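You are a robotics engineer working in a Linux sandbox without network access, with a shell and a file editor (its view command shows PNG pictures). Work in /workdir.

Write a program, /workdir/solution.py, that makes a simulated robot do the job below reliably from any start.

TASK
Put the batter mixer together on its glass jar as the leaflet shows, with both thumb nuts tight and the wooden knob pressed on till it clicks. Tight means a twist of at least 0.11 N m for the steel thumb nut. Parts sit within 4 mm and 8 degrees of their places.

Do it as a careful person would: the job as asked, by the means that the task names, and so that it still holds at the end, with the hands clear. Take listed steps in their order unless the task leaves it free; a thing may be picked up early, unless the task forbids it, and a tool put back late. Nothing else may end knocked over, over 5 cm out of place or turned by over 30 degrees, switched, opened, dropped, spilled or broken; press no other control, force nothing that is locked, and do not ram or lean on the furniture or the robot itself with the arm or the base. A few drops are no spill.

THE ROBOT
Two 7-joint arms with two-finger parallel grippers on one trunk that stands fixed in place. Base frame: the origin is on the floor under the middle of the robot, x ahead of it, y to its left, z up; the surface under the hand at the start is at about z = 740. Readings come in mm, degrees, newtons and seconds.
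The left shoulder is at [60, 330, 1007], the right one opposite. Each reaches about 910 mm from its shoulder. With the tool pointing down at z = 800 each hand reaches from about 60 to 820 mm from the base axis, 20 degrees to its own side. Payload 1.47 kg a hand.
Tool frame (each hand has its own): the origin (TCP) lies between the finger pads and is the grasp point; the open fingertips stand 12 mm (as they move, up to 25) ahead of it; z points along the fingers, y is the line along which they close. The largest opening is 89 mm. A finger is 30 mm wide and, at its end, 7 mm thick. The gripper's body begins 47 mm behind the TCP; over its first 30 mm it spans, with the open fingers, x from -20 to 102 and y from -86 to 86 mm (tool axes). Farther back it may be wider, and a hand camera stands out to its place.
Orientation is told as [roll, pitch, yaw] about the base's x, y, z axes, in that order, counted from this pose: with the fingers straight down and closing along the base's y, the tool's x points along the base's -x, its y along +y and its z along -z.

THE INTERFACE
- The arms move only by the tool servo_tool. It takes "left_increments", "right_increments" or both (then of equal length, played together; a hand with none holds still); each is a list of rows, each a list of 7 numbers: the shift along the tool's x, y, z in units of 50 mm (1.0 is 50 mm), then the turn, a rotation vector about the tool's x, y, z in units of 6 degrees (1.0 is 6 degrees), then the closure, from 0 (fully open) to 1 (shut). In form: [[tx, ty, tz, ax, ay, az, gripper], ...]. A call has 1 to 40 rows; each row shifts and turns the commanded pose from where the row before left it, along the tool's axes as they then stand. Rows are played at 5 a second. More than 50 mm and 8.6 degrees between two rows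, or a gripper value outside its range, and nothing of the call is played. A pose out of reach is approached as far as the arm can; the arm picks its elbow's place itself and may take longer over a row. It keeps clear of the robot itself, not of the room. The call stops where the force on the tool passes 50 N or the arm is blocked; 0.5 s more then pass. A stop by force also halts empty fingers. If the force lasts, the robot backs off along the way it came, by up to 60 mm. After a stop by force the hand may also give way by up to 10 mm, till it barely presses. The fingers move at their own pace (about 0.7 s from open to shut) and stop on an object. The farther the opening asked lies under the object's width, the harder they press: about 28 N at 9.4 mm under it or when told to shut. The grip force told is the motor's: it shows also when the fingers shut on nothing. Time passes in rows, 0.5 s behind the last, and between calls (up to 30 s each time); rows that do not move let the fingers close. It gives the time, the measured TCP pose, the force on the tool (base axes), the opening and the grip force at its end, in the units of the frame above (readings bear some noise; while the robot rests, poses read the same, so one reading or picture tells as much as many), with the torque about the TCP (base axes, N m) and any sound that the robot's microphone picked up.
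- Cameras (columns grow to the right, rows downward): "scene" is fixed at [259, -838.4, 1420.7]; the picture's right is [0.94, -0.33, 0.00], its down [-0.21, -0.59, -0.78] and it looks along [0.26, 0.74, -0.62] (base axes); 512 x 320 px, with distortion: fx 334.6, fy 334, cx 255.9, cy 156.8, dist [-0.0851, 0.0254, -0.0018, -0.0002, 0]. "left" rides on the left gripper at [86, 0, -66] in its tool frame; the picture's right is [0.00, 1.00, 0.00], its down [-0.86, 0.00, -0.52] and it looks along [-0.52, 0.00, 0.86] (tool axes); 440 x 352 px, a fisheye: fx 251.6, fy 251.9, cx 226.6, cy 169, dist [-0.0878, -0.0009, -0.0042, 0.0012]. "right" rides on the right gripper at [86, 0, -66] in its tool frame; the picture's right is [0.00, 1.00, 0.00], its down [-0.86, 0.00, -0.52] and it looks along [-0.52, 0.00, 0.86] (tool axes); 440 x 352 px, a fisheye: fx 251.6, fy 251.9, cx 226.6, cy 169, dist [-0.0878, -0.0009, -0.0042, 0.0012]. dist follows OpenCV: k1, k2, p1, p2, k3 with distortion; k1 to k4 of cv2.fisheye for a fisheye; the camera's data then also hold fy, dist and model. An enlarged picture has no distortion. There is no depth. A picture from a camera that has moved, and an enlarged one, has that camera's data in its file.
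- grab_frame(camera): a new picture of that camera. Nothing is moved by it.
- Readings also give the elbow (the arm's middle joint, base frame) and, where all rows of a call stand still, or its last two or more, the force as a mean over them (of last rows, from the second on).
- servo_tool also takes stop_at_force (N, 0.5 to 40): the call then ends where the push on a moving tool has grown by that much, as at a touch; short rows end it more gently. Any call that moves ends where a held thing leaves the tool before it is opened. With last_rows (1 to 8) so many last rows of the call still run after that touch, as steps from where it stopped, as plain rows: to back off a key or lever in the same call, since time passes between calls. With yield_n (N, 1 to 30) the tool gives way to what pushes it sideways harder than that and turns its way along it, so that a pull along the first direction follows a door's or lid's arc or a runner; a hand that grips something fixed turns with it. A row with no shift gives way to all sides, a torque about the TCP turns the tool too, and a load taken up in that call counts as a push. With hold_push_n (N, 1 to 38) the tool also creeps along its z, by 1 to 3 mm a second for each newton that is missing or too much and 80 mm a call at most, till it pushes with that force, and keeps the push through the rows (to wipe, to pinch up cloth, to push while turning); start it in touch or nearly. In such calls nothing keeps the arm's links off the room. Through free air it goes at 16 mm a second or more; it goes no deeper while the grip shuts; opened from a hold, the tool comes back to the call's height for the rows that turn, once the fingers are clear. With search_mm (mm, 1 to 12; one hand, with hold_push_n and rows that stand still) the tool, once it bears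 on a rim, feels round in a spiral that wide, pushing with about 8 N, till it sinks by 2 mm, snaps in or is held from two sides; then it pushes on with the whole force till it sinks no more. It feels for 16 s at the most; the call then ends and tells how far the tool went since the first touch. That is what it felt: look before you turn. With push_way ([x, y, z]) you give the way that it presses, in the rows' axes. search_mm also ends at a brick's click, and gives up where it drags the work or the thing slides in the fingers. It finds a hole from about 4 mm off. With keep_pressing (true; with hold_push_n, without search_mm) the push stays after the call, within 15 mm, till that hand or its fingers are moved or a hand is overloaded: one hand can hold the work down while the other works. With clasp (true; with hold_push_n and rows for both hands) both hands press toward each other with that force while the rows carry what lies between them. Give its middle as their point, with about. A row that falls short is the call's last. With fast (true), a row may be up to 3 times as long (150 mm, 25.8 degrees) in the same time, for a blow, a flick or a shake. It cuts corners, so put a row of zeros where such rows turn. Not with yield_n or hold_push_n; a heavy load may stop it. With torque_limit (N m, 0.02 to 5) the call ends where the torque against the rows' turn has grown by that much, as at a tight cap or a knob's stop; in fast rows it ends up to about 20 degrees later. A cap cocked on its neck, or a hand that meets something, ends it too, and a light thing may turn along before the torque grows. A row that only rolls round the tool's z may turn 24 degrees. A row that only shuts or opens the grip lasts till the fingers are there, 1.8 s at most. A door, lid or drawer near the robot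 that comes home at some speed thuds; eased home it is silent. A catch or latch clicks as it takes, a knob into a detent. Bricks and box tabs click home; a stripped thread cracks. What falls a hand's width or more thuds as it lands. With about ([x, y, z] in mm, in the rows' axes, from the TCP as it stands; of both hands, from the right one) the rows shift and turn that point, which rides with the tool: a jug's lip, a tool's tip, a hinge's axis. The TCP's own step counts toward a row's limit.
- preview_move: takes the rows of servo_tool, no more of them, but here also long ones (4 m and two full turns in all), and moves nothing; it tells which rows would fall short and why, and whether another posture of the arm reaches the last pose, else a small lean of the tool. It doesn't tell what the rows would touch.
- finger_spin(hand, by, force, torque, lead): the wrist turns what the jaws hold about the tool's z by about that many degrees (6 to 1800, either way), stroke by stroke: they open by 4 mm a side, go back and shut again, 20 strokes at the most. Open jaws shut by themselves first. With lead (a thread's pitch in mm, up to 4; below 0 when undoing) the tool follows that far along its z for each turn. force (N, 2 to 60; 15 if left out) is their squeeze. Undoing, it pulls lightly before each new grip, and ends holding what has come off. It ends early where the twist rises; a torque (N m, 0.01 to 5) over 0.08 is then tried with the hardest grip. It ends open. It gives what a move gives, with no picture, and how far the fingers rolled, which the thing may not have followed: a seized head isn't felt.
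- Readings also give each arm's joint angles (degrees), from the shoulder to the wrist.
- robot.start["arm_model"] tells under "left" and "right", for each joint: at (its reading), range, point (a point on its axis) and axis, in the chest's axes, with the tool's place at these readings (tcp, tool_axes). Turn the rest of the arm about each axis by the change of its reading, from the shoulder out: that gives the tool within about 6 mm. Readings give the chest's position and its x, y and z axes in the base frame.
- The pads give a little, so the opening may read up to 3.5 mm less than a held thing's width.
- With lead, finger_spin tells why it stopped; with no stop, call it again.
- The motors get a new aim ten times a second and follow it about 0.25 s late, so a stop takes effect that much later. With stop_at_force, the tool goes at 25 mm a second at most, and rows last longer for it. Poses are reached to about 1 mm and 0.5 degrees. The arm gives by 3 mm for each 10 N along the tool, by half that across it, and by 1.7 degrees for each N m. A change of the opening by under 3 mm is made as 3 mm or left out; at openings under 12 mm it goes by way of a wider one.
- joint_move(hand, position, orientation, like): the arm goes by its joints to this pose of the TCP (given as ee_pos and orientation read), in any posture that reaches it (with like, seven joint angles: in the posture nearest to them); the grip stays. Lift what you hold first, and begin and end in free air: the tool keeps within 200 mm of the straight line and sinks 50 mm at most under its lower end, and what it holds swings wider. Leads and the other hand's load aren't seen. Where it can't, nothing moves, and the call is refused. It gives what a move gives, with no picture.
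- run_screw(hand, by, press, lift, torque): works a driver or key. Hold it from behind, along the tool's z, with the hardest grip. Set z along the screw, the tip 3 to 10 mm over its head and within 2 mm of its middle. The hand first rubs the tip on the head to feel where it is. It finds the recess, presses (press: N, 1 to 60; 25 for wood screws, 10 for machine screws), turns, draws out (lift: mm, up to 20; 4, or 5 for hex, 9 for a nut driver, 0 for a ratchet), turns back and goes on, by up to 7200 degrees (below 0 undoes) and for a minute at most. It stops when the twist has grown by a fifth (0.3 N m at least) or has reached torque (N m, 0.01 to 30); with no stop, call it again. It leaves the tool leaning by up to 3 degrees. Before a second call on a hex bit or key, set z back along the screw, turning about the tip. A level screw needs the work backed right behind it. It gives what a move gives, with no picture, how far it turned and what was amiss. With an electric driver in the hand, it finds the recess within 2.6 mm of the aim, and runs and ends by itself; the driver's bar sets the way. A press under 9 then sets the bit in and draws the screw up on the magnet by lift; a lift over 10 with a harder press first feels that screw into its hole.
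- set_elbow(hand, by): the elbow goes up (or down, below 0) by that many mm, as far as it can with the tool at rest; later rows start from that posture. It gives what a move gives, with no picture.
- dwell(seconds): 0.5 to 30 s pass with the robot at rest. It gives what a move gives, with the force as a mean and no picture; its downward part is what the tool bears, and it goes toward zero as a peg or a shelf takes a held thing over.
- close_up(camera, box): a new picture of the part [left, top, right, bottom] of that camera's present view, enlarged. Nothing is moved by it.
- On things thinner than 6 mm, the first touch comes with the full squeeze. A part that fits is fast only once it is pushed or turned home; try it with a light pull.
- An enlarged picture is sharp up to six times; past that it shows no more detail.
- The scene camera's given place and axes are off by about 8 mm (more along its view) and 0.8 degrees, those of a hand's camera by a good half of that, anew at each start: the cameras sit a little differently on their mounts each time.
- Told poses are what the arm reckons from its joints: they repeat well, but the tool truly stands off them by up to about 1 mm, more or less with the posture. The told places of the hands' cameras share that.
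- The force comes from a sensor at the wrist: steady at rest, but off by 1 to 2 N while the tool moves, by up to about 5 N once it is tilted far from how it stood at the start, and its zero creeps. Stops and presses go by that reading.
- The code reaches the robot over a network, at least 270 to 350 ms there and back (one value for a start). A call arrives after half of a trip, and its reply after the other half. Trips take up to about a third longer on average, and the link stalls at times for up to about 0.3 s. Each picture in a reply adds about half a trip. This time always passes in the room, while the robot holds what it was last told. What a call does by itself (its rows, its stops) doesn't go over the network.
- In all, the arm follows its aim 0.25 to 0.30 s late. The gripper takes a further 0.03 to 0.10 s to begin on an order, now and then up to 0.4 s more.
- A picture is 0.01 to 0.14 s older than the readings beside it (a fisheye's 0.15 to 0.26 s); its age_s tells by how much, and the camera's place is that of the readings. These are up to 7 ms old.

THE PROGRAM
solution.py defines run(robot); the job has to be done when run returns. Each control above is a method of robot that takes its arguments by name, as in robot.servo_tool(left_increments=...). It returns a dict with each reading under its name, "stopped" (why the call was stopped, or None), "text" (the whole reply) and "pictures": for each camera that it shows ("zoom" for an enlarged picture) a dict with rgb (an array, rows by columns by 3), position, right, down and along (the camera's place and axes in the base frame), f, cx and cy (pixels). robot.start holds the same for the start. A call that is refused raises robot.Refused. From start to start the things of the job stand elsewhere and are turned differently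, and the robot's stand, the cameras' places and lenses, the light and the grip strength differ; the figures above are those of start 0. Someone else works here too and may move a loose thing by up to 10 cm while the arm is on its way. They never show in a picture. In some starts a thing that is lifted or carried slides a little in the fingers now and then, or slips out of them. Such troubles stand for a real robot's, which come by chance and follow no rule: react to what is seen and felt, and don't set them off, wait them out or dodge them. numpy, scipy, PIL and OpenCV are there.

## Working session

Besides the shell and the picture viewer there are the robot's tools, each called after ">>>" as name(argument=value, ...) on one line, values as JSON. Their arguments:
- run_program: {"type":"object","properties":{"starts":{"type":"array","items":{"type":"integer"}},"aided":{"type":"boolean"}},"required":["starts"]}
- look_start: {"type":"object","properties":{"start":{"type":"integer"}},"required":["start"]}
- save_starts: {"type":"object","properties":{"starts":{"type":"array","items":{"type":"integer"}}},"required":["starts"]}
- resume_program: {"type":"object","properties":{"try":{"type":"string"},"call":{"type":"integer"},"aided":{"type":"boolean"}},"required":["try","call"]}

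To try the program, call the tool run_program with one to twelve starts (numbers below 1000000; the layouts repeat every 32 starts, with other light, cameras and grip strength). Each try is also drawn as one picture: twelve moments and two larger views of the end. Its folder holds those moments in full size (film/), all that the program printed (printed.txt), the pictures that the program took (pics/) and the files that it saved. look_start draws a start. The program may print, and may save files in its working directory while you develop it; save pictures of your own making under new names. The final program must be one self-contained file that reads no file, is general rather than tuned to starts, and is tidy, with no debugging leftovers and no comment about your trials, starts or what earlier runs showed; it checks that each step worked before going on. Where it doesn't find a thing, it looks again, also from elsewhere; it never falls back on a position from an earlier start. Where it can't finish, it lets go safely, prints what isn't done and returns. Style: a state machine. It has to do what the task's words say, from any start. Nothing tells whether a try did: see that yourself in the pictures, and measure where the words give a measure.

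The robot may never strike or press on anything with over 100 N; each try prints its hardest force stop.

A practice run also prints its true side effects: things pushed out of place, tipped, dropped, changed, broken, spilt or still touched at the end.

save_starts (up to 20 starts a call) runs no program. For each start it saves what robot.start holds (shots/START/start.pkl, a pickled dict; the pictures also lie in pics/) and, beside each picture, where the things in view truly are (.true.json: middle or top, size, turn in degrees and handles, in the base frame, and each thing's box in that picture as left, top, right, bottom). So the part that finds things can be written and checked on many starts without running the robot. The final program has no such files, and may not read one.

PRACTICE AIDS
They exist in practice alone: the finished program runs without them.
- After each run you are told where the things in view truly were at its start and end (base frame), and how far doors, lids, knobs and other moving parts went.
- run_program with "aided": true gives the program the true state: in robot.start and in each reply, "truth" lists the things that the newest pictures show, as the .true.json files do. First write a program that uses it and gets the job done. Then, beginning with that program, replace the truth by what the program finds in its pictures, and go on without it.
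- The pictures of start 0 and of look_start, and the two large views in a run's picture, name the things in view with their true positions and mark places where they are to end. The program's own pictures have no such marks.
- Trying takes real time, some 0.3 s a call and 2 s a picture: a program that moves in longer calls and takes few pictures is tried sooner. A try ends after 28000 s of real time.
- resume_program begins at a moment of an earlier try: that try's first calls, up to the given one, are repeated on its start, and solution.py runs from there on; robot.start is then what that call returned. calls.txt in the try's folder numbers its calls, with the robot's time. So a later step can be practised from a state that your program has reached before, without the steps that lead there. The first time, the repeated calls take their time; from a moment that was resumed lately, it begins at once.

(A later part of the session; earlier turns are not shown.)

```bash
cd /workdir && cat src/45_arm.py
```

```text
# ---------------------------------------------------------------- one arm

TOOL_AT_REST = np.diag([-1.0, 1.0, -1.0])
JOINT_MARGIN, LEAST_SLACK, SHARED_ROOM, TOUCH = 8, 8, 40, 5


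class Refusal(Trouble):
    """The robot would not take a call."""


class Link:
    """The robot and its latest readings."""

    def __init__(self, robot):
        self.robot, self.reply, self.picture, self.sounds = robot, dict(robot.start), None, ""

    def call(self, control, **arguments):
        try:
            reply = getattr(self.robot, control)(**arguments)
        except self.robot.Refused as refusal:
            raise Refusal(f"{control} was refused: {refusal}") from refusal
        self.reply.update(reply)
        self.picture = reply["pictures"].get("zoom")
        self.sounds += f" {reply['heard']}" if "heard" in reply else ""
        return reply["stopped"]


class Arm:
    """Moves one hand clear of the things in the world, and looks with its camera."""

    def __init__(self, link, name, world, dice):
        start = link.reply
        self.link, self.name, self.world, self.dice = link, name, world, dice
        self.chain = Chain(start["arm_model"][name], pose(start["chest position"], np.array(start["chest axes"]).T))
        self.lens, self.correction, self.zeros = start["pictures"][name], np.eye(4), np.zeros(7)
        self.mount = inv(self.tool) @ camera_pose(self.lens)
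        self.home = pose([400, 1.7 * self.chain.shoulder[1], 1100], downward(0))
        self.aim, self.closure = self.tool, 0.0
        self.held, self.grip, self.width = None, None, 0.0
        self.postures, self.shunned, self.stuck = {}, [], False

    def read(self, key):
        return np.array(self.link.reply[f"{self.name}_{key}"], float)

    @property
    def joints(self):
        return self.read("joint angles")

    @property
    def tool(self):
        """Where the tool is: its told pose, corrected for the zeros of the joints."""
        R = Rotation.from_euler("xyz", self.read("orientation"), degrees=True).as_matrix()
        return bend(self.chain.forward(self.joints)[1:], self.zeros) @ pose(self.read("ee_pos"), R @ TOOL_AT_REST)

    @property
    def gap(self):
        return float(self.read("finger_gap"))

    def load(self, T):
        """Points of the held part, with the tool at T."""
        return np.zeros((0, 3)) if self.held is None else apply(T @ self.grip, self.held.kind.cloud[::3])

    # -- what can be reached

    def posture(self, T):
        """The easiest posture that reaches T, or None."""
        if self.chain.slack(T) < LEAST_SLACK:
            return None
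        key = (*np.round(T[:3, 3] / 8), *np.round(T[:3, :3].ravel() * 12))
        if key not in self.postures:
            found = [q for q in self.chain.postures(T) if self.within_limits(q, JOINT_MARGIN + 6)]
            self.postures[key] = min(found, key=lambda q: self.chain.strain(q)[0], default=None)
        return self.postures[key]

    def within_limits(self, q, margin):
        return (q > self.chain.low + margin).all() and (q < self.chain.high - margin).all()

    def forearm_room(self, obstacles, q):
        forearm = self.chain.links(q)[1]
        things = min(obstacles.from_points(forearm[:, :3]), self.world.headroom(forearm[:, :3]).min()) - 60
        return min(things, clearance(forearm, obstacles.robot) + SHARED_ROOM)

    def effort(self, obstacles, T):
        """How hard T is for the arm; infinite if it is out of reach."""
        q, room = self.posture(T), clearance(apply(T, hand(40).points), obstacles.robot)
        if q is None or room < 0 or self.forearm_room(obstacles, q) < 10:
            return np.inf
        failures = sum(norm(S[:3, 3] - T[:3, 3]) < 120 and turn_between(S, T) < 12 for S in self.shunned)
        return self.chain.strain(q)[0] + max(0, 45 - self.chain.slack(T)) / 15 + max(0, 25 - room) / 3 + 10 * failures

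    def elbow_room(self, T, other, S):
        """Least distance between this arm at T and the other at S, hand against hand aside."""
        mine, theirs = np.vstack(self.chain.links(self.posture(T))), np.vstack(other.chain.links(other.posture(S)))
        return min(clearance(mine, theirs) + SHARED_ROOM,
                   clearance(apply(T, hand(40).points), theirs), clearance(apply(S, hand(40).points), mine))

    def room(self, obstacles, T):
        """Least distance of the hand at T, and of what it holds, from anything."""
        load, gap = self.load(T), self.gap
        return min(obstacles.from_hand(T, gap), obstacles.under_hand(T, gap),
                   obstacles.from_points(load), self.world.headroom(load).min(initial=30),
                   clearance(apply(T, hand(gap).points), obstacles.robot))

    def follow(self, obstacles, q, way, margin):
        """Posture in which straight moves through some poses end, or None if they are not free.

        Only over a cramped start or end may the way be as cramped.
        """
        ends = [(S, self.room(obstacles, S)) for S in (way[0], way[-1])]
        for A, B in zip(way, way[1:]):
            for T in between(A, B, int(max(norm(B[:3, 3] - A[:3, 3]) / 15, turn_between(A, B) / 6)) + 1):
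                q = self.chain.descend(T, q, relax=False)
                if q is None or not self.within_limits(q, JOINT_MARGIN):
                    return None
                need = min(max(room, norm((T - S)[:2, 3]) / 8 + turn_between(S, T) / 4) for S, room in ends)
                if self.room(obstacles, T) < min(margin, need) - 1 or self.forearm_room(obstacles, q) < 0:
                    return None
        return q

    def can_swing(self, obstacles, q, end, margin):
        """Whether the way by the joints between two postures is free, even if it sags in its middle."""
        postures, sags = np.linspace(q, end, 30), 4 * margin * np.sin(np.linspace(0, np.pi, 30))
        rooms = [min(self.room(obstacles, shifted(self.chain.forward(q)[0], -sag * Z)), self.forearm_room(obstacles, q) + 20)
                 for q, sag in zip(postures, sags)]
        return min(rooms) >= max(min(margin + 8, rooms[0], rooms[-1]) - 1, 2)

    def detour(self, obstacles, q, end):
        """A posture drawn by lot by way of which the joints get freely from q to the end; None if it will not do."""
        via = q + (end - q) * self.dice.random(7) + self.dice.normal(0, 10, 7)
        start, place, finish = (self.chain.forward(posture)[0][:3, 3] for posture in (q, via, end))
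        near = norm(place - (start + finish) / 2) < 300 and place[2] > min(start[2], finish[2])
        if near and self.within_limits(via, JOINT_MARGIN + 6):
            if self.can_swing(obstacles, q, via, 12) and self.can_swing(obstacles, via, end, 12):
                return via
        return None

    def raised(self, T, extra):
        """T, lifted till the hand and its load are well over everything that stands on the table."""
        lowest = np.vstack([apply(T, hand(self.gap).points), self.load(T)])[:, 2].min()
        T = shifted(T, Z * max(0, self.world.top() + 55 + extra - lowest))
        for _ in range(6):
            if self.chain.slack(T) < 3 * LEAST_SLACK:
                T = shifted(T, 15 * unit((self.chain.shoulder - T[:3, 3]) * [1, 1, 0]))
        return T

    def ways_up(self, T):
        """Ways from T to a pose over everything: straight up, or first back along the fingers."""
        backed = [T @ pose([0, 0, -back]) for back in (0, 60, 25)]
        return [[T, S, self.raised(S, extra)] for extra in (0, 90) for S in backed]

    def route(self, T, by_joints):
        """The legs of a free way to T, each a pose and, if it is gone by the joints, a posture.

        An arm that has just found no way also tries detours.
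        """
        obstacles, here, q, best = Obstacles(self.world, self), self.tool, self.joints, self.posture(T)
        if best is None:
            raise Blocked(f"the {self.name} arm does not reach there")

        def straight(start, way):
            end = None if by_joints else self.follow(obstacles, start, way, margin)
            return end is not None and self.chain.strain(end)[0] < self.chain.strain(best)[0] + 0.5

        for margin in (12, 6, 2):
            if straight(q, [here, T]):
                return [(T, None)]
            exits = [(way[1:], self.follow(obstacles, q, way, margin)) for way in self.ways_up(here)] + [([here], q)]
            entries = [(way[::-1], self.chain.descend(way[-1], best)) for way in self.ways_up(T)] + [([T], best)]
            exits = [(way, end) for way, end in exits[::-1 if by_joints else 1] if end is not None]
            entries = [(way, start) for way, start in entries
                       if start is not None and self.follow(obstacles, start, way, margin) is not None]
            for (out, q_up), (down, q_over) in itertools.product(exits, entries):
                crossing = self.follow(obstacles, q_up, [out[-1], down[0]], margin)
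                if crossing is not None and straight(crossing, down):
                    return [(S, None) for S in out + down]
                if self.can_swing(obstacles, q_up, q_over, margin):
                    return [(S, None) for S in out] + [(down[0], q_over)] + [(S, None) for S in down[1:]]
        pairs = itertools.product(exits, [(down, q_over) for down, q_over in entries if len(down) > 1])
        for (out, q_up), (down, q_over) in itertools.islice(itertools.cycle(pairs), 400 if self.stuck else 0):
            via = self.detour(obstacles, q_up, q_over)
            if via is not None:
                swings = [(self.chain.forward(via)[0], via), (down[0], q_over)]
                return [(S, None) for S in out] + swings + [(S, None) for S in down[1:]]
        raise Blocked(f"no free way for the {self.name} arm")

    # -- moves

    def call(self, control, **arguments):
        """Work a control of this arm, and see that it has not lost what it holds."""
        stopped = self.link.call(control, **arguments)
        if self.held is not None and self.gap < 1.5:
            part, self.held, self.aim = self.held, None, self.tool
            raise Dropped(part, self.aim[:3, 3])
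        return stopped

    def go(self, T, gap=None):
        """Take the hand to T through free air; empty jaws are first set to a gap."""
        if gap is not None:
            self.ready_jaws(gap)
        try:
            if not any(all(self.leg(S, q) for S, q in self.route(T, by_joints)) for by_joints in (False, True)):
                raise Blocked(f"the {self.name} hand did not get where it was sent")
        except Blocked:
            self.shunned.append(T)
            self.stuck = True
            raise
        self.stuck = False

    def ready_jaws(self, gap):
        """Set the jaws to a gap, if they are empty; higher up if there is no room for that here."""
        if self.held is None and abs(self.gap - gap) > 3:
            obstacles = Obstacles(self.world, self)
            if min(obstacles.from_hand(self.tool, width) for width in np.linspace(self.gap, gap, 4)[1:]) < 4:
                self.go(self.raised(self.tool, 0))
            self.jaws(gap)

    def leg(self, T, q):
        """Go to T, straight or into a posture. Gives whether the hand got there."""
        if q is None and norm(T[:3, 3] - self.aim[:3, 3]) < 1 and turn_between(T, self.aim) < 0.4:
            return True
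        stopped = self.line(T) if q is None else self.swing(T, q)
        self.aim = self.tool
        if stopped:
            raise Lost(f"the {self.name} hand met something on its way")
        return norm(self.aim[:3, 3] - T[:3, 3]) < 10 and turn_between(self.aim, T) < 4

    def joint_move(self, T, q):
        angles = Rotation.from_matrix(T[:3, :3] @ TOOL_AT_REST).as_euler("xyz", degrees=True)
        stopped = self.call("joint_move", hand=self.name, position=T[:3, 3].tolist(), orientation=angles.tolist(),
                            like=q.tolist())
        self.aim = self.tool
        return stopped

    def swing(self, T, q):
        """Go to T by the joints. If the robot will not, go the same way in short stages."""
        with contextlib.suppress(Refusal):
            return self.joint_move(T, q)
        stages = np.linspace(self.joints, q, 7)[1:]
        for S, stage in zip([self.chain.forward(stage)[0] for stage in stages[:-1]] + [T], stages):
            try:
                stopped = self.joint_move(S, stage)
            except Refusal:
                stopped = self.line(S)
            if stopped or norm(self.tool[:3, 3] - S[:3, 3]) > 30:
                break
        return stopped

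    def line(self, *targets, step=25.0, rest=1, **options):
        """Move the commanded pose straight to each target in turn. Gives the reason if the move was stopped."""
        poses = [self.aim]
        for T in targets:
            count = max(norm(T[:3, 3] - poses[-1][:3, 3]) / step, turn_between(poses[-1], T) / min(7, 1 + step / 2))
            poses += between(poses[-1], T, min(int(count) + 1, 41 - rest - len(poses)))
        moves = [inv(A) @ B for A, B in zip(poses, poses[1:])] + [np.eye(4)] * rest
        rows = [[*(move[:3, 3] / 50), *(rotvec(move[:3, :3]) / 6), self.closure] for move in moves]
        stopped = self.call("servo_tool", **{f"{self.name}_increments": np.round(rows, 7).tolist()}, **options)
        self.aim = self.tool if stopped else poses[-1]
        return stopped

    def settle(self, T):
        """Bring the hand, which is near T, right onto it. Gives the offset of the commanded pose."""
        for _ in range(3):
            if norm(T[:3, 3] - self.tool[:3, 3]) > 0.25 or turn_between(T, self.tool) > 0.15:
                self.line(T @ inv(self.tool) @ self.aim, step=4, rest=2)
        return self.aim @ inv(self.tool)

    def lower(self, T):
        """Lower the hand gently to T, or till it touches something. Gives how far over T it is then."""
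        if self.aim[2, 3] - T[2, 3] < 50 or not self.line(shifted(T, 25 * Z), step=4, rest=0, stop_at_force=TOUCH):
            self.line(T, step=1.5, stop_at_force=TOUCH)
        return self.tool[2, 3] - T[2, 3]

    def sink(self, T, near):
        """Lower the hand to within `near` of T; wherever it lands on a rim, try again close by."""
        if self.lower(T) < near:
            return True
        for shift in np.vstack([ring(0.8, 0, n=6), ring(1.6, 0, n=8, phase=20)]):
            lift = self.tool[2, 3] - T[2, 3] + 2.5
            self.line(shifted(self.aim, 2.5 * Z), shifted(T, shift + lift * Z), step=1.5)
            if self.lower(shifted(T, shift)) < near:
                return True
        return False

    def bear_down(self, T, force, enough=lambda: False):
        """Lower the hand onto what is at T and press on it, up to that force. Gives the force reached."""
        free, pressed = self.read("force")[2], 0.0
        self.lower(T)
        while pressed < force and self.aim[2, 3] > T[2, 3] - 1.2 * force - 5 and not enough():
            if self.line(shifted(self.aim, -min(3, 0.6 + (force - pressed) / 5) * Z), step=1, rest=2):
                break
            pressed = self.read("force")[2] - free
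        return pressed

    @contextlib.contextmanager
    def leaning(self, T, force):
        """Keep the shut fingers pressed down on what is at T; they come and go along their own length."""
        hover = shifted(T, 15 * Z)
        self.go(hover @ pose([0, 0, -70]), 0)
        try:
            self.line(hover, step=6, stop_at_force=2 * TOUCH)
            if self.bear_down(self.settle(shifted(T, 8 * Z)) @ T, force) < force or abs(self.tool[2, 3] - T[2, 3]) > 7:
                raise Trouble(f"the {self.name} fingers did not come to rest on the mixer")
            yield
        finally:
            self.line(hover, hover @ pose([0, 0, -70]), step=6)

    def jaws(self, gap):
        self.closure = float(np.clip(1 - gap / FULL_GAP, 0, 1))
        self.link.call("servo_tool", **{f"{self.name}_increments": [[0.0] * 6 + [self.closure]]})

    def spin(self, degrees, torque):
        """Screw what is between the jaws on or off. Gives whether the twist reached that torque."""
        stopped = self.call("finger_spin", hand=self.name, by=degrees, lead=float(np.copysign(THREAD_PITCH, degrees)),
                            torque=torque)
        self.aim, self.closure = self.tool, 1 - self.gap / FULL_GAP
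        return "torque asked for" in (stopped or "")

    # -- looking

    def look(self, point, radius, unscreened=()):
        """Enlarged picture of the ball round a point. Things that are not to count as in the way may be named."""
        local = apply(inv(self.tool @ self.mount @ self.correction), point)
        flat = local[:2] / local[2]
        half = radius / local[2] * np.sqrt(1 + flat ** 2)
        rim = lens_project(self.lens, np.array([[*(flat + half * s), 1] for s in ((-1, 0), (0, -1), (1, 0), (0, 1))]))
        size = np.array(self.lens["rgb"].shape[1::-1])
        low, high = np.clip(rim.min(0), 0, size - 20), np.clip(rim.max(0), 20, size)
        self.link.call("close_up", camera=self.name, box=[*low.tolist(), *high.tolist()])
        screens = [(thing.kind.shape, thing.T) for thing in self.world.built.values() if thing not in unscreened]
        for arm in self.world.arms:
            screens += finger_screens(arm.tool, arm.gap)
            if arm.held not in (None, *unscreened):
                screens.append((arm.held.kind.shape, arm.tool @ arm.grip))
        return View(self.link.picture, self.name, self.tool @ self.mount, self.correction, screens)

    def tour(self, point, radius, count, variety=0.0):
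        """Go to so many places from which a thing shows from different sides, and yield at each."""
        self.ready_jaws(FULL_GAP)
        obstacles, earlier = Obstacles(self.world, self), []
        sight = turn(Y, 0 if self.held is None else 22) @ self.mount[:3, 2]
        for i in range(count):
            distance = 150 + 1.3 * radius + 90 * variety * (i % 2)
            options = []
            for side, tilt in itertools.product(range(0, 360, 30), (-32, -20, 0, 20, 32)):
                R = downward(side, angle(sight, Z) + tilt)
                way, T = R @ sight, pose(point - R @ (distance * sight + self.mount[:3, 3]), R)
                back = next((d for d in range(0, 161, 20) if self.room(obstacles, shifted(T, -d * way)) > 20), None)
                if back is None:
                    continue
                T = shifted(T, -back * way)
                clear = obstacles.from_points(point - np.outer(np.arange(radius + 30, distance, 10), way))
                cost = back / 50 + max(0, 25 - clear) / 6 + turn_between(self.aim, T) / 90 + abs(abs(tilt) - 20) / 40
                cost += max(0, 45 - min([angle(way, w) for w, _ in earlier], default=45)) / 6
                cost += variety * max(0, 70 - min([turn_between(T, S) for _, S in earlier], default=70)) / 10
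                options.append((cost + 0.6 * self.dice.random(), way, T))
            options.sort(key=first)
            reachable = ((cost + self.effort(obstacles, T), way, T) for cost, way, T in options)
            best = itertools.islice((option for option in reachable if option[0] < np.inf), 5)
            for _, way, T in sorted(best, key=first):
                with contextlib.suppress(Blocked):
                    self.go(T)
                    break
            else:
                raise Trouble(f"the {self.name} camera gets no view")
            earlier.append((way, T))
            yield
```

```bash
cd /workdir && cat src/60_grasp.py; cat dev/x_drop.py; cat dev/debug.py
```

```text
# ---------------------------------------------------------------- grasps

SPARE, TIGHT_SPARE, RELEASE_SPARE, APPROACH = 5.5, 2.5, 3.5, 45


class Grasp:
    """The tool's pose T on a part that is `width` wide there. With `fits` the fingers end over its seat."""

    def __init__(self, T, width, cost, fits):
        self.T, self.width, self.cost, self.fits = T, width, cost, fits


class Hold:
    """A place where the jaws can take a part across its axis, between two heights.

    widths: the part's width for each bearing of the tool. floor: how low the fingers may reach.
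    proud: how far before the axis the pads meet it. deepest: how far past that the fingertips may reach.
    weakness: what it counts against the hold that it is not a firm one.
    """

    def __init__(self, widths, low, high, floor, pitches, at=(0, 0), offsets=(-12, -6, 0, 6, 12),
                 proud=0, deepest=18, weakness=0):
        line = np.linspace(-0.5, 0.5, 21) * (high - low)
        self.grasps, groups = [], []
        for group, (pitch, offset, side) in enumerate(itertools.product(pitches, offsets, widths)):
            R = downward(side, pitch)
            middle = [*at, (low + high) / 2] - proud * np.sign(pitch) * heading(side)
            for bite in range(-3, deepest + 1):
                covered = (np.abs(line * R[2, 0] - offset) < PAD_HALF - 2) & (bite - line * R[2, 2] > 0.7)
                overlap = covered.mean() * (high - low)
                if overlap > 4:
                    tip = middle + R @ [offset, 0, bite]
                    cost = 5 * max(0, 1 - overlap / min(high - low, 16)) + 0.12 * (18 - bite) + 0.06 * abs(offset)
                    self.grasps.append(Grasp(pose(tip - R[:, 2] * tip_length(widths[side]), R), widths[side],
                                             cost + weakness, tip[2] - PAD_HALF * abs(R[2, 0]) >= floor))
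                    groups.append(group)
        self.groups = np.array(groups)
        self.costs = np.array([grasp.cost for grasp in self.grasps])
        self.fits = np.array([grasp.fits for grasp in self.grasps])
        self.poses = np.array([grasp.T for grasp in self.grasps])
        self.corners = np.array([apply(grasp.T, [[x, y * (grasp.width / 2 + out), tip_length(grasp.width)]
                                                 for x in (-PAD_HALF, PAD_HALF) for y in (-1, 1) for out in (0, SPARE + 7)])
                                 for grasp in self.grasps])

    def usable(self, T, world, fitting):
        """The deepest grasp of each group that comes from above and keeps the fingertips off the table."""
        up = T[2, :3] @ self.poses[:, :3, :3]
        good = (up[:, 2] < -0.52) & (np.abs(up[:, 1]) < 0.42) & (self.fits | (not fitting))
        good &= world.headroom(apply(T, self.corners)).min(1) > 1.6
        order = np.flatnonzero(good)[np.argsort(self.costs[good])]
        return [self.grasps[i] for i in order[np.unique(self.groups[order], return_index=True)[1]]]


STEEP, LEVEL, ANY_WAY = range(-30, 31, 15), (*range(-120, -59, 15), *range(60, 121, 15)), range(-135, 136, 15)


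def around(width, count, phase=0.0):
    return {phase + 360 * i / count: width for i in range(count)}


@functools.cache
def shaft_hold():
    """The square end of its shaft, by which a beater is stood in its socket."""
    return Hold(around(6, 4), 108, 122, 106.5, STEEP, offsets=(-6, 0, 6))


@functools.cache
def holds(name):
    """The holds by which a kind of part is picked up.

    A beater is taken across its cage, by the upper two wires or by one; by its shaft only to lay it elsewhere.
    """
    if name == "beater":
        return [Hold(around(43.2, 4), 32, 58, 0, LEVEL),
                Hold(around(31.3, 4, 45), 32, 58, 0, LEVEL, proud=14.2),
                Hold(around(31.3, 4, 45), 32, 58, 0, LEVEL, proud=14.2, deepest=9),
                Hold(around(2.7, 4), 32, 58, 0, (-105, -90, -75, 75, 90, 105), offsets=(-6, 0, 6),
                     proud=20.1, deepest=9, weakness=1.5),
                Hold(around(8.8, 12), 85, 107, np.inf, LEVEL, offsets=(0,), weakness=5)]
    return [Hold(*{
        "plate": (around(10, 24), 8, 26, 8, STEEP, AXLE),
        "brass gear": (around(24.8, BRASS_TEETH, BRASS_PHASE + 90 + 180 / BRASS_TEETH), 0, GEAR_THICK, 1.8, ANY_WAY),
        "red gear": (around(18, 24), 14, 36, 18, range(-90, 91, 15)),
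        "bridge": (around(28, 2), 0, BRIDGE_THICK, 1.5, STEEP),
        "thumb nut": (around(NUT_WIDTH, 12, 15), NUT_COLLAR, NUT_THICK, 2, ANY_WAY),
        "crank": (around(22, 2), 0, CRANK_THICK, 1.8, range(-45, 46, 15), (-8, 0)),
        "knob": (around(25, 24), 21, 31, 4, ANY_WAY),
    }[name])]


def is_standing_beater(thing):
    return thing.kind.name == "beater" and angle(thing.T[:3, 2], Z) < 50


def tilt_cost(T):
    return (angle(T[:3, 2], -Z) / 28) ** 2


def cramp_cost(room):
    return 0.5 * max(0, 7 - room) + 2 * max(0, 2 - room)


def passes(grip, width, grasp):
    """(cost, grasp) for each quarter turn of a grasp on a beater's shaft that keeps clear of the hand that holds it."""
    turned = [pose(R=turn(Z, quarter)) @ grasp.T for quarter in QUARTERS]
    rooms = [hand(width + 20).distance(apply(grip @ T, hand(24).points)).min() for T in turned]
    return [(max(0, 30 - room) / 6, Grasp(T, grasp.width, 0, True)) for room, T in zip(rooms, turned) if room > 6]


def plan_pick(world, arms, thing, onward, fitting):
    """The best (cost, arm, grasp, gap) for picking a part up, or None. onward(arm, grasp) is the cost of what follows."""
    obstacles, options, found = Obstacles(world, None, thing), [], []
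    offered = [shaft_hold()] if is_standing_beater(thing) else holds(thing.kind.name)
    for grasp in (grasp for hold in offered for grasp in hold.usable(thing.T, world, fitting)):
        T = thing.T @ grasp.T
        if max(arm.chain.slack(T) for arm in arms) < LEAST_SLACK:
            continue
        for spare, cost in ((SPARE, 0), (TIGHT_SPARE, 2)):
            gap = grasp.width + 2 * spare
            way = [shifted(T, -share * APPROACH * along) for along in (T[:3, 2], -Z) for share in (0.5, 1)]
            room = min(obstacles.from_hand(S, gap) for S in (T, *way))
            free = obstacles.under_hand(T, gap) > 1.2 and hand(gap).distance(apply(inv(grasp.T), thing.kind.cloud)).min() > 1.5
            if room > 0.3 and free:
                options.append((cost + grasp.cost + tilt_cost(T) + 8 * T[2, 1] ** 2 + cramp_cost(room), grasp, gap))
            if room > 3:
                break
    for cost, grasp, gap in sorted(options, key=first):
        if len(found) >= 16 or found and cost > min(plan[0] for plan in found):
            break
        T = thing.T @ grasp.T
        for arm in arms:
            if arm.chain.slack(T) >= LEAST_SLACK:
                total = cost + onward(arm, grasp) + 0.5 * arm.dice.random()
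                total += arm.effort(obstacles, T) if total < np.inf else 0
                if total < np.inf and arm.posture(T @ pose([0, 0, -APPROACH])) is not None:
                    found.append((total, arm, grasp, gap))
    return min(found, key=first, default=None)


def best_landing(arm, obstacles, options, width, rise, need):
    """The best (cost, pose) among some for the tool to set a part down at; (inf, None) if none has the room needed."""
    gap, best, tried = max(width + 2 * RELEASE_SPARE, 15), (np.inf, None), 0
    options = [(cost + tilt_cost(T), T) for cost, T in options if T[2, 2] < -0.52 and arm.chain.slack(T) >= LEAST_SLACK]
    for cost, T in sorted(options, key=first):
        if cost > best[0] or tried >= 12:
            break
        room = min(obstacles.from_hand(S, gap) for S in (T, shifted(T, Z * rise / 2), T @ pose([0, 0, -20])))
        if room > need and arm.posture(shifted(T, Z * rise)) is not None:
            tried += 1
            best = min(best, (cost + cramp_cost(room) + arm.effort(obstacles, T), T), key=first)
    return best


def rest_options(world, spots, kind, grip, width):
    """(cost, pose) of the tool for laying a part down so that it is easier to take again."""
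    upright = 180 - np.degrees(np.arctan2(grip[0, 2], grip[2, 2]))
    tilts = {"beater": {98: 0, 70: 6, 50: 12}, "knob": {0: 0, 80: 3}}.get(kind.name, {0: 0, 30: 3, 90: 12})
    options = []
    for (cost, spot), side, tilt, sign in itertools.product(spots, range(0, 360, 30), tilts, (-1, 1)):
        lean = wrap(upright + sign * tilt)
        if abs(lean) < 58 and (tilt or sign > 0):
            rest = world.resting(kind, spot, downward(side, lean) @ grip[:3, :3])
            T = rest @ inv(grip)
            drop = max(0, 1.5 - world.headroom(apply(T, hand(width + 2 * RELEASE_SPARE).points)).min())
            facing = angle(rest[:3, 2] * [1, 1, 0], -X) / 30 * (tilt >= 80 and kind.name != "beater")
            if drop < 10:
                options.append((cost + tilts[tilt] + 0.5 * drop + facing, shifted(T, Z * drop)))
    return options


def shove_starts(thing, way):
    """(cost, pose) of the tool with the shut fingertips down at a thing's middle, set to push it that way."""
    for side, lean, roll, aside in itertools.product(range(0, 360, 30), (0, -20, 20, -40, 40), (0, -20, 20), (0, -8, 8)):
        R = downward(bearing(way) + side, lean) @ turn(X, roll)
        T = pose(thing.core + aside * np.cross(Z, way) - tip_length(0) * R[:, 2], R)
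        T = shifted(T, Z * (thing.cloud[:, 2].min() + 2.5 - apply(T, fingertips(0))[:, 2].min()))
        yield tilt_cost(T) + abs(aside) / 4 + 2 * abs(R[:, 0] @ way), T


def shove_ways(world, arms, thing):
    """The (cost, bearing, distance) of each free way along which a thing might be pushed, the best first."""
    obstacles, cloud, ways = Obstacles(world, None, thing), thing.cloud, []
    tall = cKDTree(obstacles.points[obstacles.points[:, 2] > world.table + 45, :2])
    for side, far in itertools.product(range(0, 360, 15), (45, 80)):
        path = np.vstack([cloud + distance * heading(side) for distance in np.arange(far, 9, -7)])
        end = path[:len(cloud)]
        free = obstacles.from_points(path) > 2.5 and world.sunk(path) < 4
        if free and (heading(side)[0] > 0 or world.inside_board(end).min() > 0):
            reach = min(norm((end.mean(0) - arm.chain.shoulder)[:2]) for arm in arms)
            cost = max(0, 110 - tall.query(end[:, :2])[0].min()) / 10 + max(0, reach - 560) / 20 + far / 40
            ways.append((cost + max(0, 20 - np.abs(world.inside_board(end)).min()) / 5, side, far))
    return sorted(ways)


def plan_shove(world, arms, thing):
    """The (arm, start, end) with which shut fingers push a thing to where it can be picked up, or None."""
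    obstacles, others = Obstacles(world, None, thing), copy.copy(world)
    others.loose = [other for other in world.loose if other is not thing]
    for _, side, far in shove_ways(world, arms, thing)[:16]:
        way, moved = heading(side), Thing(thing.kind, shifted(thing.T, far * heading(side)))
        if plan_pick(others, arms, moved, lambda arm, grasp: 0, False) is None:
            continue
        for _, T in sorted(shove_starts(thing, way), key=first):
            behind = (shifted(T, -back * way) for back in itertools.count(10, 2))
            start = next(S for S in behind if hand(0).distance(apply(inv(S), thing.cloud)).min() > 5)
            end = shifted(start, (far + 5) * way)
            path = [shifted(start, APPROACH * Z), shifted(start, 20 * Z), start, *between(start, end, 5)]
            if all(obstacles.under_hand(S, 0) > 1.2 and obstacles.from_hand(S, 0) > 2 for S in path):
                for arm in arms:
                    if all(arm.effort(obstacles, S) < np.inf for S in (path[0], start, end)):
                        return arm, start, end
    return None


_fit = Job.fit
DROP = {}
def fit(self):
    arm, step = self.arm, self.step
    rng = DROP.setdefault('rng', np.random.default_rng(int(abs(self.world.built['jar'].core[:2]).sum() * 100)))
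    if self.gauged is arm and step.label not in DROP:
        DROP[step.label] = 1
        if rng.random() < CFG.get('p', {}).get(step.kind, 0.6):
            _, T = self.fitting(arm, Obstacles(self.world, None), arm.grip, arm.width)
            if T is not None:
                hover, up = self.way_in(T @ arm.grip)[0], rng.random() * 45
                self.use(arm).go(shifted(hover, up * Z) @ inv(arm.grip))
                part, arm.held = arm.held, None
                arm.jaws(arm.gap + 12); self.link.call('dwell', seconds=2)
                arm.go(arm.home)
                self.link.call('grab_frame', camera='scene')
                tr = self.link.reply.get('truth'); tr = tr.get('things', tr) if isinstance(tr, dict) else tr
                key = step.kind.split()[-1] if step.kind != 'brass gear' else 'brass'
                log(f'   DROP {step.label} from +{up:.0f} seat', apply(self.goals(step)[0], part.kind.core), 'jar', self.world.built['jar'].core[:2], [(t['centre'], t.get('tilt')) for t in tr or [] if key in t['name']])
                raise Dropped(part, hover[:3, 3])
    return _fit(self)
Job.fit = fit
def tighten(self):
    self.todo.pop(0); self.gauged, self.troubles, self.parked, self.astray = None, 0, 0, False
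    return self.choose
Job.tighten = tighten


# ======== dev layer
import pickle, os, time, sys, traceback, json
np.set_printoptions(precision=2, suppress=True, linewidth=200)
N = dict(calls=0, fit=0, t0=time.time())
JOB = [None]
LOG = open('log.txt', 'w')
def log(*a): print(*a, file=LOG, flush=True)
_call = Link.call
def call(self, control, **kw):
    try: s = _call(self, control, **kw)
    except Trouble as t: log('   refused', t); raise
    N['calls'] += 1
    r = self.reply
    snd = r.get('sound') or r.get('sounds')
    extra = {k: v for k, v in kw.items() if 'increments' not in k and k not in ('position', 'orientation', 'like', 'box', 'camera')}
    if s or control not in ('servo_tool', 'close_up') or extra or 'heard' in r['text']:
        h = kw.get('hand') or ('left' if 'left_increments' in kw else 'right')
        log(f"   #{N['calls']} {control} {h} {extra} pos {np.array(r[h+'_ee_pos'])} F {np.array(r[h+'_force'])} M {np.array(r[h+'_wrist_torque'])} gap {r[h+'_finger_gap']} stop={s}",
            [l for l in r['text'].split('\n') if 'heard' in l or 'olled' in l])
    N['last'] = r['text']
    if CFG.get('text') and control in CFG['text']: log(r['text'])
    for k in [k for k in r if 'times;' in k or 'stopped in' in k]: del r[k]
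    return s
Link.call = call
_go = Arm.go
def go(self, T, gap=None):
    t = time.time()
    try: _go(self, T, gap)
    except Blocked as b:
        log(f"   #{N['calls']} blocked {self.name} {b} from {self.tool[:3, 3]} to {T[:3, 3]} {T[:3, 2]} {T[:3, 0]}"); dump(JOB[0], 'blocked', (self.name, T)); raise
Arm.go = go
_ln = Arm.line
def line(self, *a, **k):
    s = _ln(self, *a, **k); T = a[-1]; e = self.tool[:3, 3] - self.aim[:3, 3]
    if norm(e) > 1.8 or turn_between(self.tool, self.aim) > .7: log(f"   #{N['calls']} off {self.name} {e} {turn_between(self.tool, self.aim):.1f} at {T[:3, 3]}", [l[:200] for l in N['last'].split('\n') if 'reach' in l or 'would' in l], self.joints if norm(e) > 8 else '')
    return s
Arm.line = line
def overlay(tag, views, kind, T, a):
    N['fit'] += 1
    ims = []
    for v in views[:3]:
        im = v.rgb.copy()
        for u in v.visible(kind.shape, T)[1]: im[int(round(u[1])), int(round(u[0]))] = (255, 0, 0) if 'red' not in kind.name else (0, 255, 255)
        ims.append(cv2.resize(im, (440, 440)))
    os.makedirs('fit', exist_ok=True)
    cv2.imwrite(f"fit/{N['fit']:03d}.jpg", np.hstack(ims)[:, :, ::-1], [1, 92])
def wrap_fit(f):
    def g(views, kind, x, *a, **k):
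        t = time.time(); score, T = f(views, kind, x, *a, **k)
        who = sys._getframe(1).f_code.co_name
        if who == '<genexpr>' and sys._getframe(2).f_code.co_name == 'locate': who = 'locate'
        if sys._getframe(2).f_code.co_name in ('examine', 'track_held') or who == 'track_held': return score, T
        if score < 0.36 and 'retrieve' in [sys._getframe(i).f_code.co_name for i in (1, 2, 3, 4)] and 'inspect' not in [sys._getframe(i).f_code.co_name for i in (1, 2, 3)]: return score, T
        overlay(who, views, kind, T, score)
        d = ''
        if isinstance(x, Prior):
            A = x.about[:3, :3]; d = f" d {(apply(T, kind.core) - apply(x.T, kind.core)) @ A} r {rotvec(T[:3, :3] @ x.T[:3, :3].T) @ A}"
        log(f"  fit{N['fit']} {who} {views[0].name[0]} {kind.name} a={score:.2f} core {apply(T, kind.core)} tilt {angle(T[:3, 2], Z):.1f} yaw {bearing(T[:3, 0]):.1f}{d}")
        if CFG.get('keep', 1): pickle.dump((f.__name__, who, [(v.name, dict(rgb=cv2.imencode('.png', v.rgb)[1], **v.lens), v.told, v.camera, [(NAMES.get(id(s), 'finger'), at) for s, at in v.screens]) for v in views], kind.name, x if not isinstance(x, Prior) else (x.T, x.spread, x.about), a, k, score, T), open(f"fit/{N['fit']:03d}.pkl", 'wb'))
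        return score, T
    return g
_track = track
NAMES = {id(k.shape): n for n, k in kit().items()}
recognise, track, seek = wrap_fit(recognise), wrap_fit(track), wrap_fit(seek)
_rl = recognise_level
def recognise_level(view, kind, c):
    global track
    keep, track = track, _track
    try: return wrap_fit(lambda V, k, c: _rl(V[0], k, c))([view], kind, c)
    finally: track = keep
_th = track_held
def track_held(view, kind, E, pads):
    score, T = _th(view, kind, E, pads); overlay('', [view], kind, T, score); A = pads[:3, :3]
    log(f"  fit{N['fit']} held {view.name[0]} {kind.name} a={score:.2f} core {apply(T, kind.core)} d {(apply(T @ inv(E), pads[:3, 3]) - pads[:3, 3]) @ A} r {rotvec(T[:3, :3] @ E[:3, :3].T) @ A}")
    v = view; pickle.dump(('held', '', [(v.name, dict(rgb=cv2.imencode('.png', v.rgb)[1], **v.lens), v.told, v.camera, [(NAMES.get(id(s), 'finger'), at) for s, at in v.screens])], kind.name, E, (pads,), {}, score, T), open(f"fit/{N['fit']:03d}.pkl", 'wb'))
    return score, T
_cal = calibrate
def calibrate(kind, S):
    D, z, T, s = _cal(kind, S); log('  calibrated', len(S), D[:3, 3], rotvec(D[:3, :3]), np.degrees(z), T[:3, 3], 'stray %.2f' % s, 'a=%.2f' % agreement([x[0] for x in S], kind.shape, T)); return D, z, T, s
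_pp = plan_pick
def plan_pick(world, arms, thing, *a):
    t = time.time(); p = _pp(world, arms, thing, *a)
    if p: T = thing.T @ p[2].T; log(f"  plan {p[1].name} cost {p[0]:.1f} gcost {p[2].cost:.1f} tilt {angle(T[:3, 2], -Z):.0f} side {bearing(T[:3, 0]):.0f} pitch {angle(p[2].T[:3, 2], -Z):.0f} g {p[2].T[:3, 3]} room {Obstacles(world, None, thing).from_hand(T, p[3]):.1f} open {p[3] - p[2].width:.0f} {time.time() - t:.1f}s")
    else: log(f'  plan none {time.time() - t:.1f}s')
    return p
_ts = Job.take_stock
def take_stock(self):
    pickle.dump({t: (v.name, dict(rgb=cv2.imencode('.png', v.rgb)[1], **v.lens), v.told, v.camera, []) for t, v in self.views.items()}, open(f'survey{self.surveys}.pkl', 'wb'))
    _ts(self)
    log('  stock', '; '.join(f'{t.kind.name} {t.core[0]:.0f},{t.core[1]:.0f}' for t in self.world.things()), 'board', self.world.board[:3, 3], 'leaf', len(self.world.sheet) and self.world.sheet[24])
Job.take_stock = take_stock
class P(pickle.Pickler):
    def persistent_id(self, o):
        if isinstance(o, Kind): return ('kind', o.name)
        if isinstance(o, Step): return ('step', o.label)
        if isinstance(o, Link): return ('link', 0)
        if isinstance(o, Job): return ('job', 0)
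        if isinstance(o, type) and globals().get(o.__name__) is o: return ('cls', o.__name__)
class U(pickle.Unpickler):
    def persistent_load(self, i):
        return {'kind': lambda: kit()[i[1]], 'step': lambda: [s for s in STEPS if s.label == i[1]][0], 'link': lambda: JOB[0].link, 'job': lambda: JOB[0], 'cls': lambda: globals()[i[1]]}[i[0]]()
def dump(self, name, extra=None):
    os.makedirs('state', exist_ok=True)
    keep = [a.postures for a in self.arms]
    for a in self.arms: a.postures = {}
    self.extra = extra
    with open(f"state/{N['calls']}_{name}.pkl", 'wb') as f: P(f).dump((name, {**self.__dict__, 'views': {}}, {k: v for k, v in self.link.reply.items() if k != 'pictures'}, N['fit']))
    for a, k in zip(self.arms, keep): a.postures = k
_adv = Job.advance
def advance(self, state):
    name = state.__name__; label = self.todo[0].label if self.todo else 'end'
    log(f"== #{N['calls']} t={self.link.reply['time_s']:.0f} real={time.time() - N['t0']:.0f} {label}: {name}")
    dump(self, name)
    if CFG.get('stop') in (f'{label}:{name}', label): return None
    if CFG.get('fake') and name == 'fit' and not N.get('faked'):
        if 'fake' not in N: N['fake'] = np.random.default_rng(int(abs(self.world.built['jar'].core[:2]).sum()))
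        if len(self.world.built) > 1 and N['fake'].random() < 0.18:
            N['faked'] = True; d = heading(N['fake'].random() * 360) * (30 + 50 * N['fake'].random()); c = self.world.built['jar'].core
            self.world.move_mixer(pose(c + d, turn(Z, N['fake'].normal(0, 15))) @ pose(-c), 0.0); self.site = self.world.base().core[:2]; log('   FAKE SHIFT', d)
    if CFG.get('hook') and CFG['hook'][0] == f'{label}:{name}':
        exec(open(CFG['hook'][1]).read(), globals()); return hook(self)
    return _adv(self, state)
Job.advance = advance
_rec = Job.recover
def recover(self, t):
    N['troubles'] = N.get('troubles', 0) + 1
    log('!! ', [f.name for f in traceback.extract_tb(t.__traceback__)][1:], t)
    if N['troubles'] > CFG.get('troubles', 99): return None
    return _rec(self, t)
Job.recover = recover
if CFG.get('extra'): exec(open(CFG['extra']).read(), globals())
def run(robot):
    if CFG.get('resume'):
        job = JOB[0] = Job.__new__(Job); job.link = Link(robot)
        name, d, reply, N['fit'] = U(open(CFG['resume'], 'rb')).load()
        job.fastened = job.site = job.gauged = None; job.doubts = job.parked = 0; job.astray = False; job.views = {}; job.__dict__.update(d); job.world.__dict__.setdefault('bumps', []); job.link.reply = {**reply, **robot.start}
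        for t in job.world.built.values(): t.T = pose(t.T[:3, 3], frame(t.T[:3, 2], t.T[:3, 0]))
        N['calls'] = int(os.path.basename(CFG['resume']).split('_')[0])
        if CFG.get('patch'): exec(CFG['patch'])
        state = getattr(job, CFG.get('state') or name)
        while state is not None: state = job.advance(state)
    else:
        JOB[0] = Job(robot); JOB[0].run()
```

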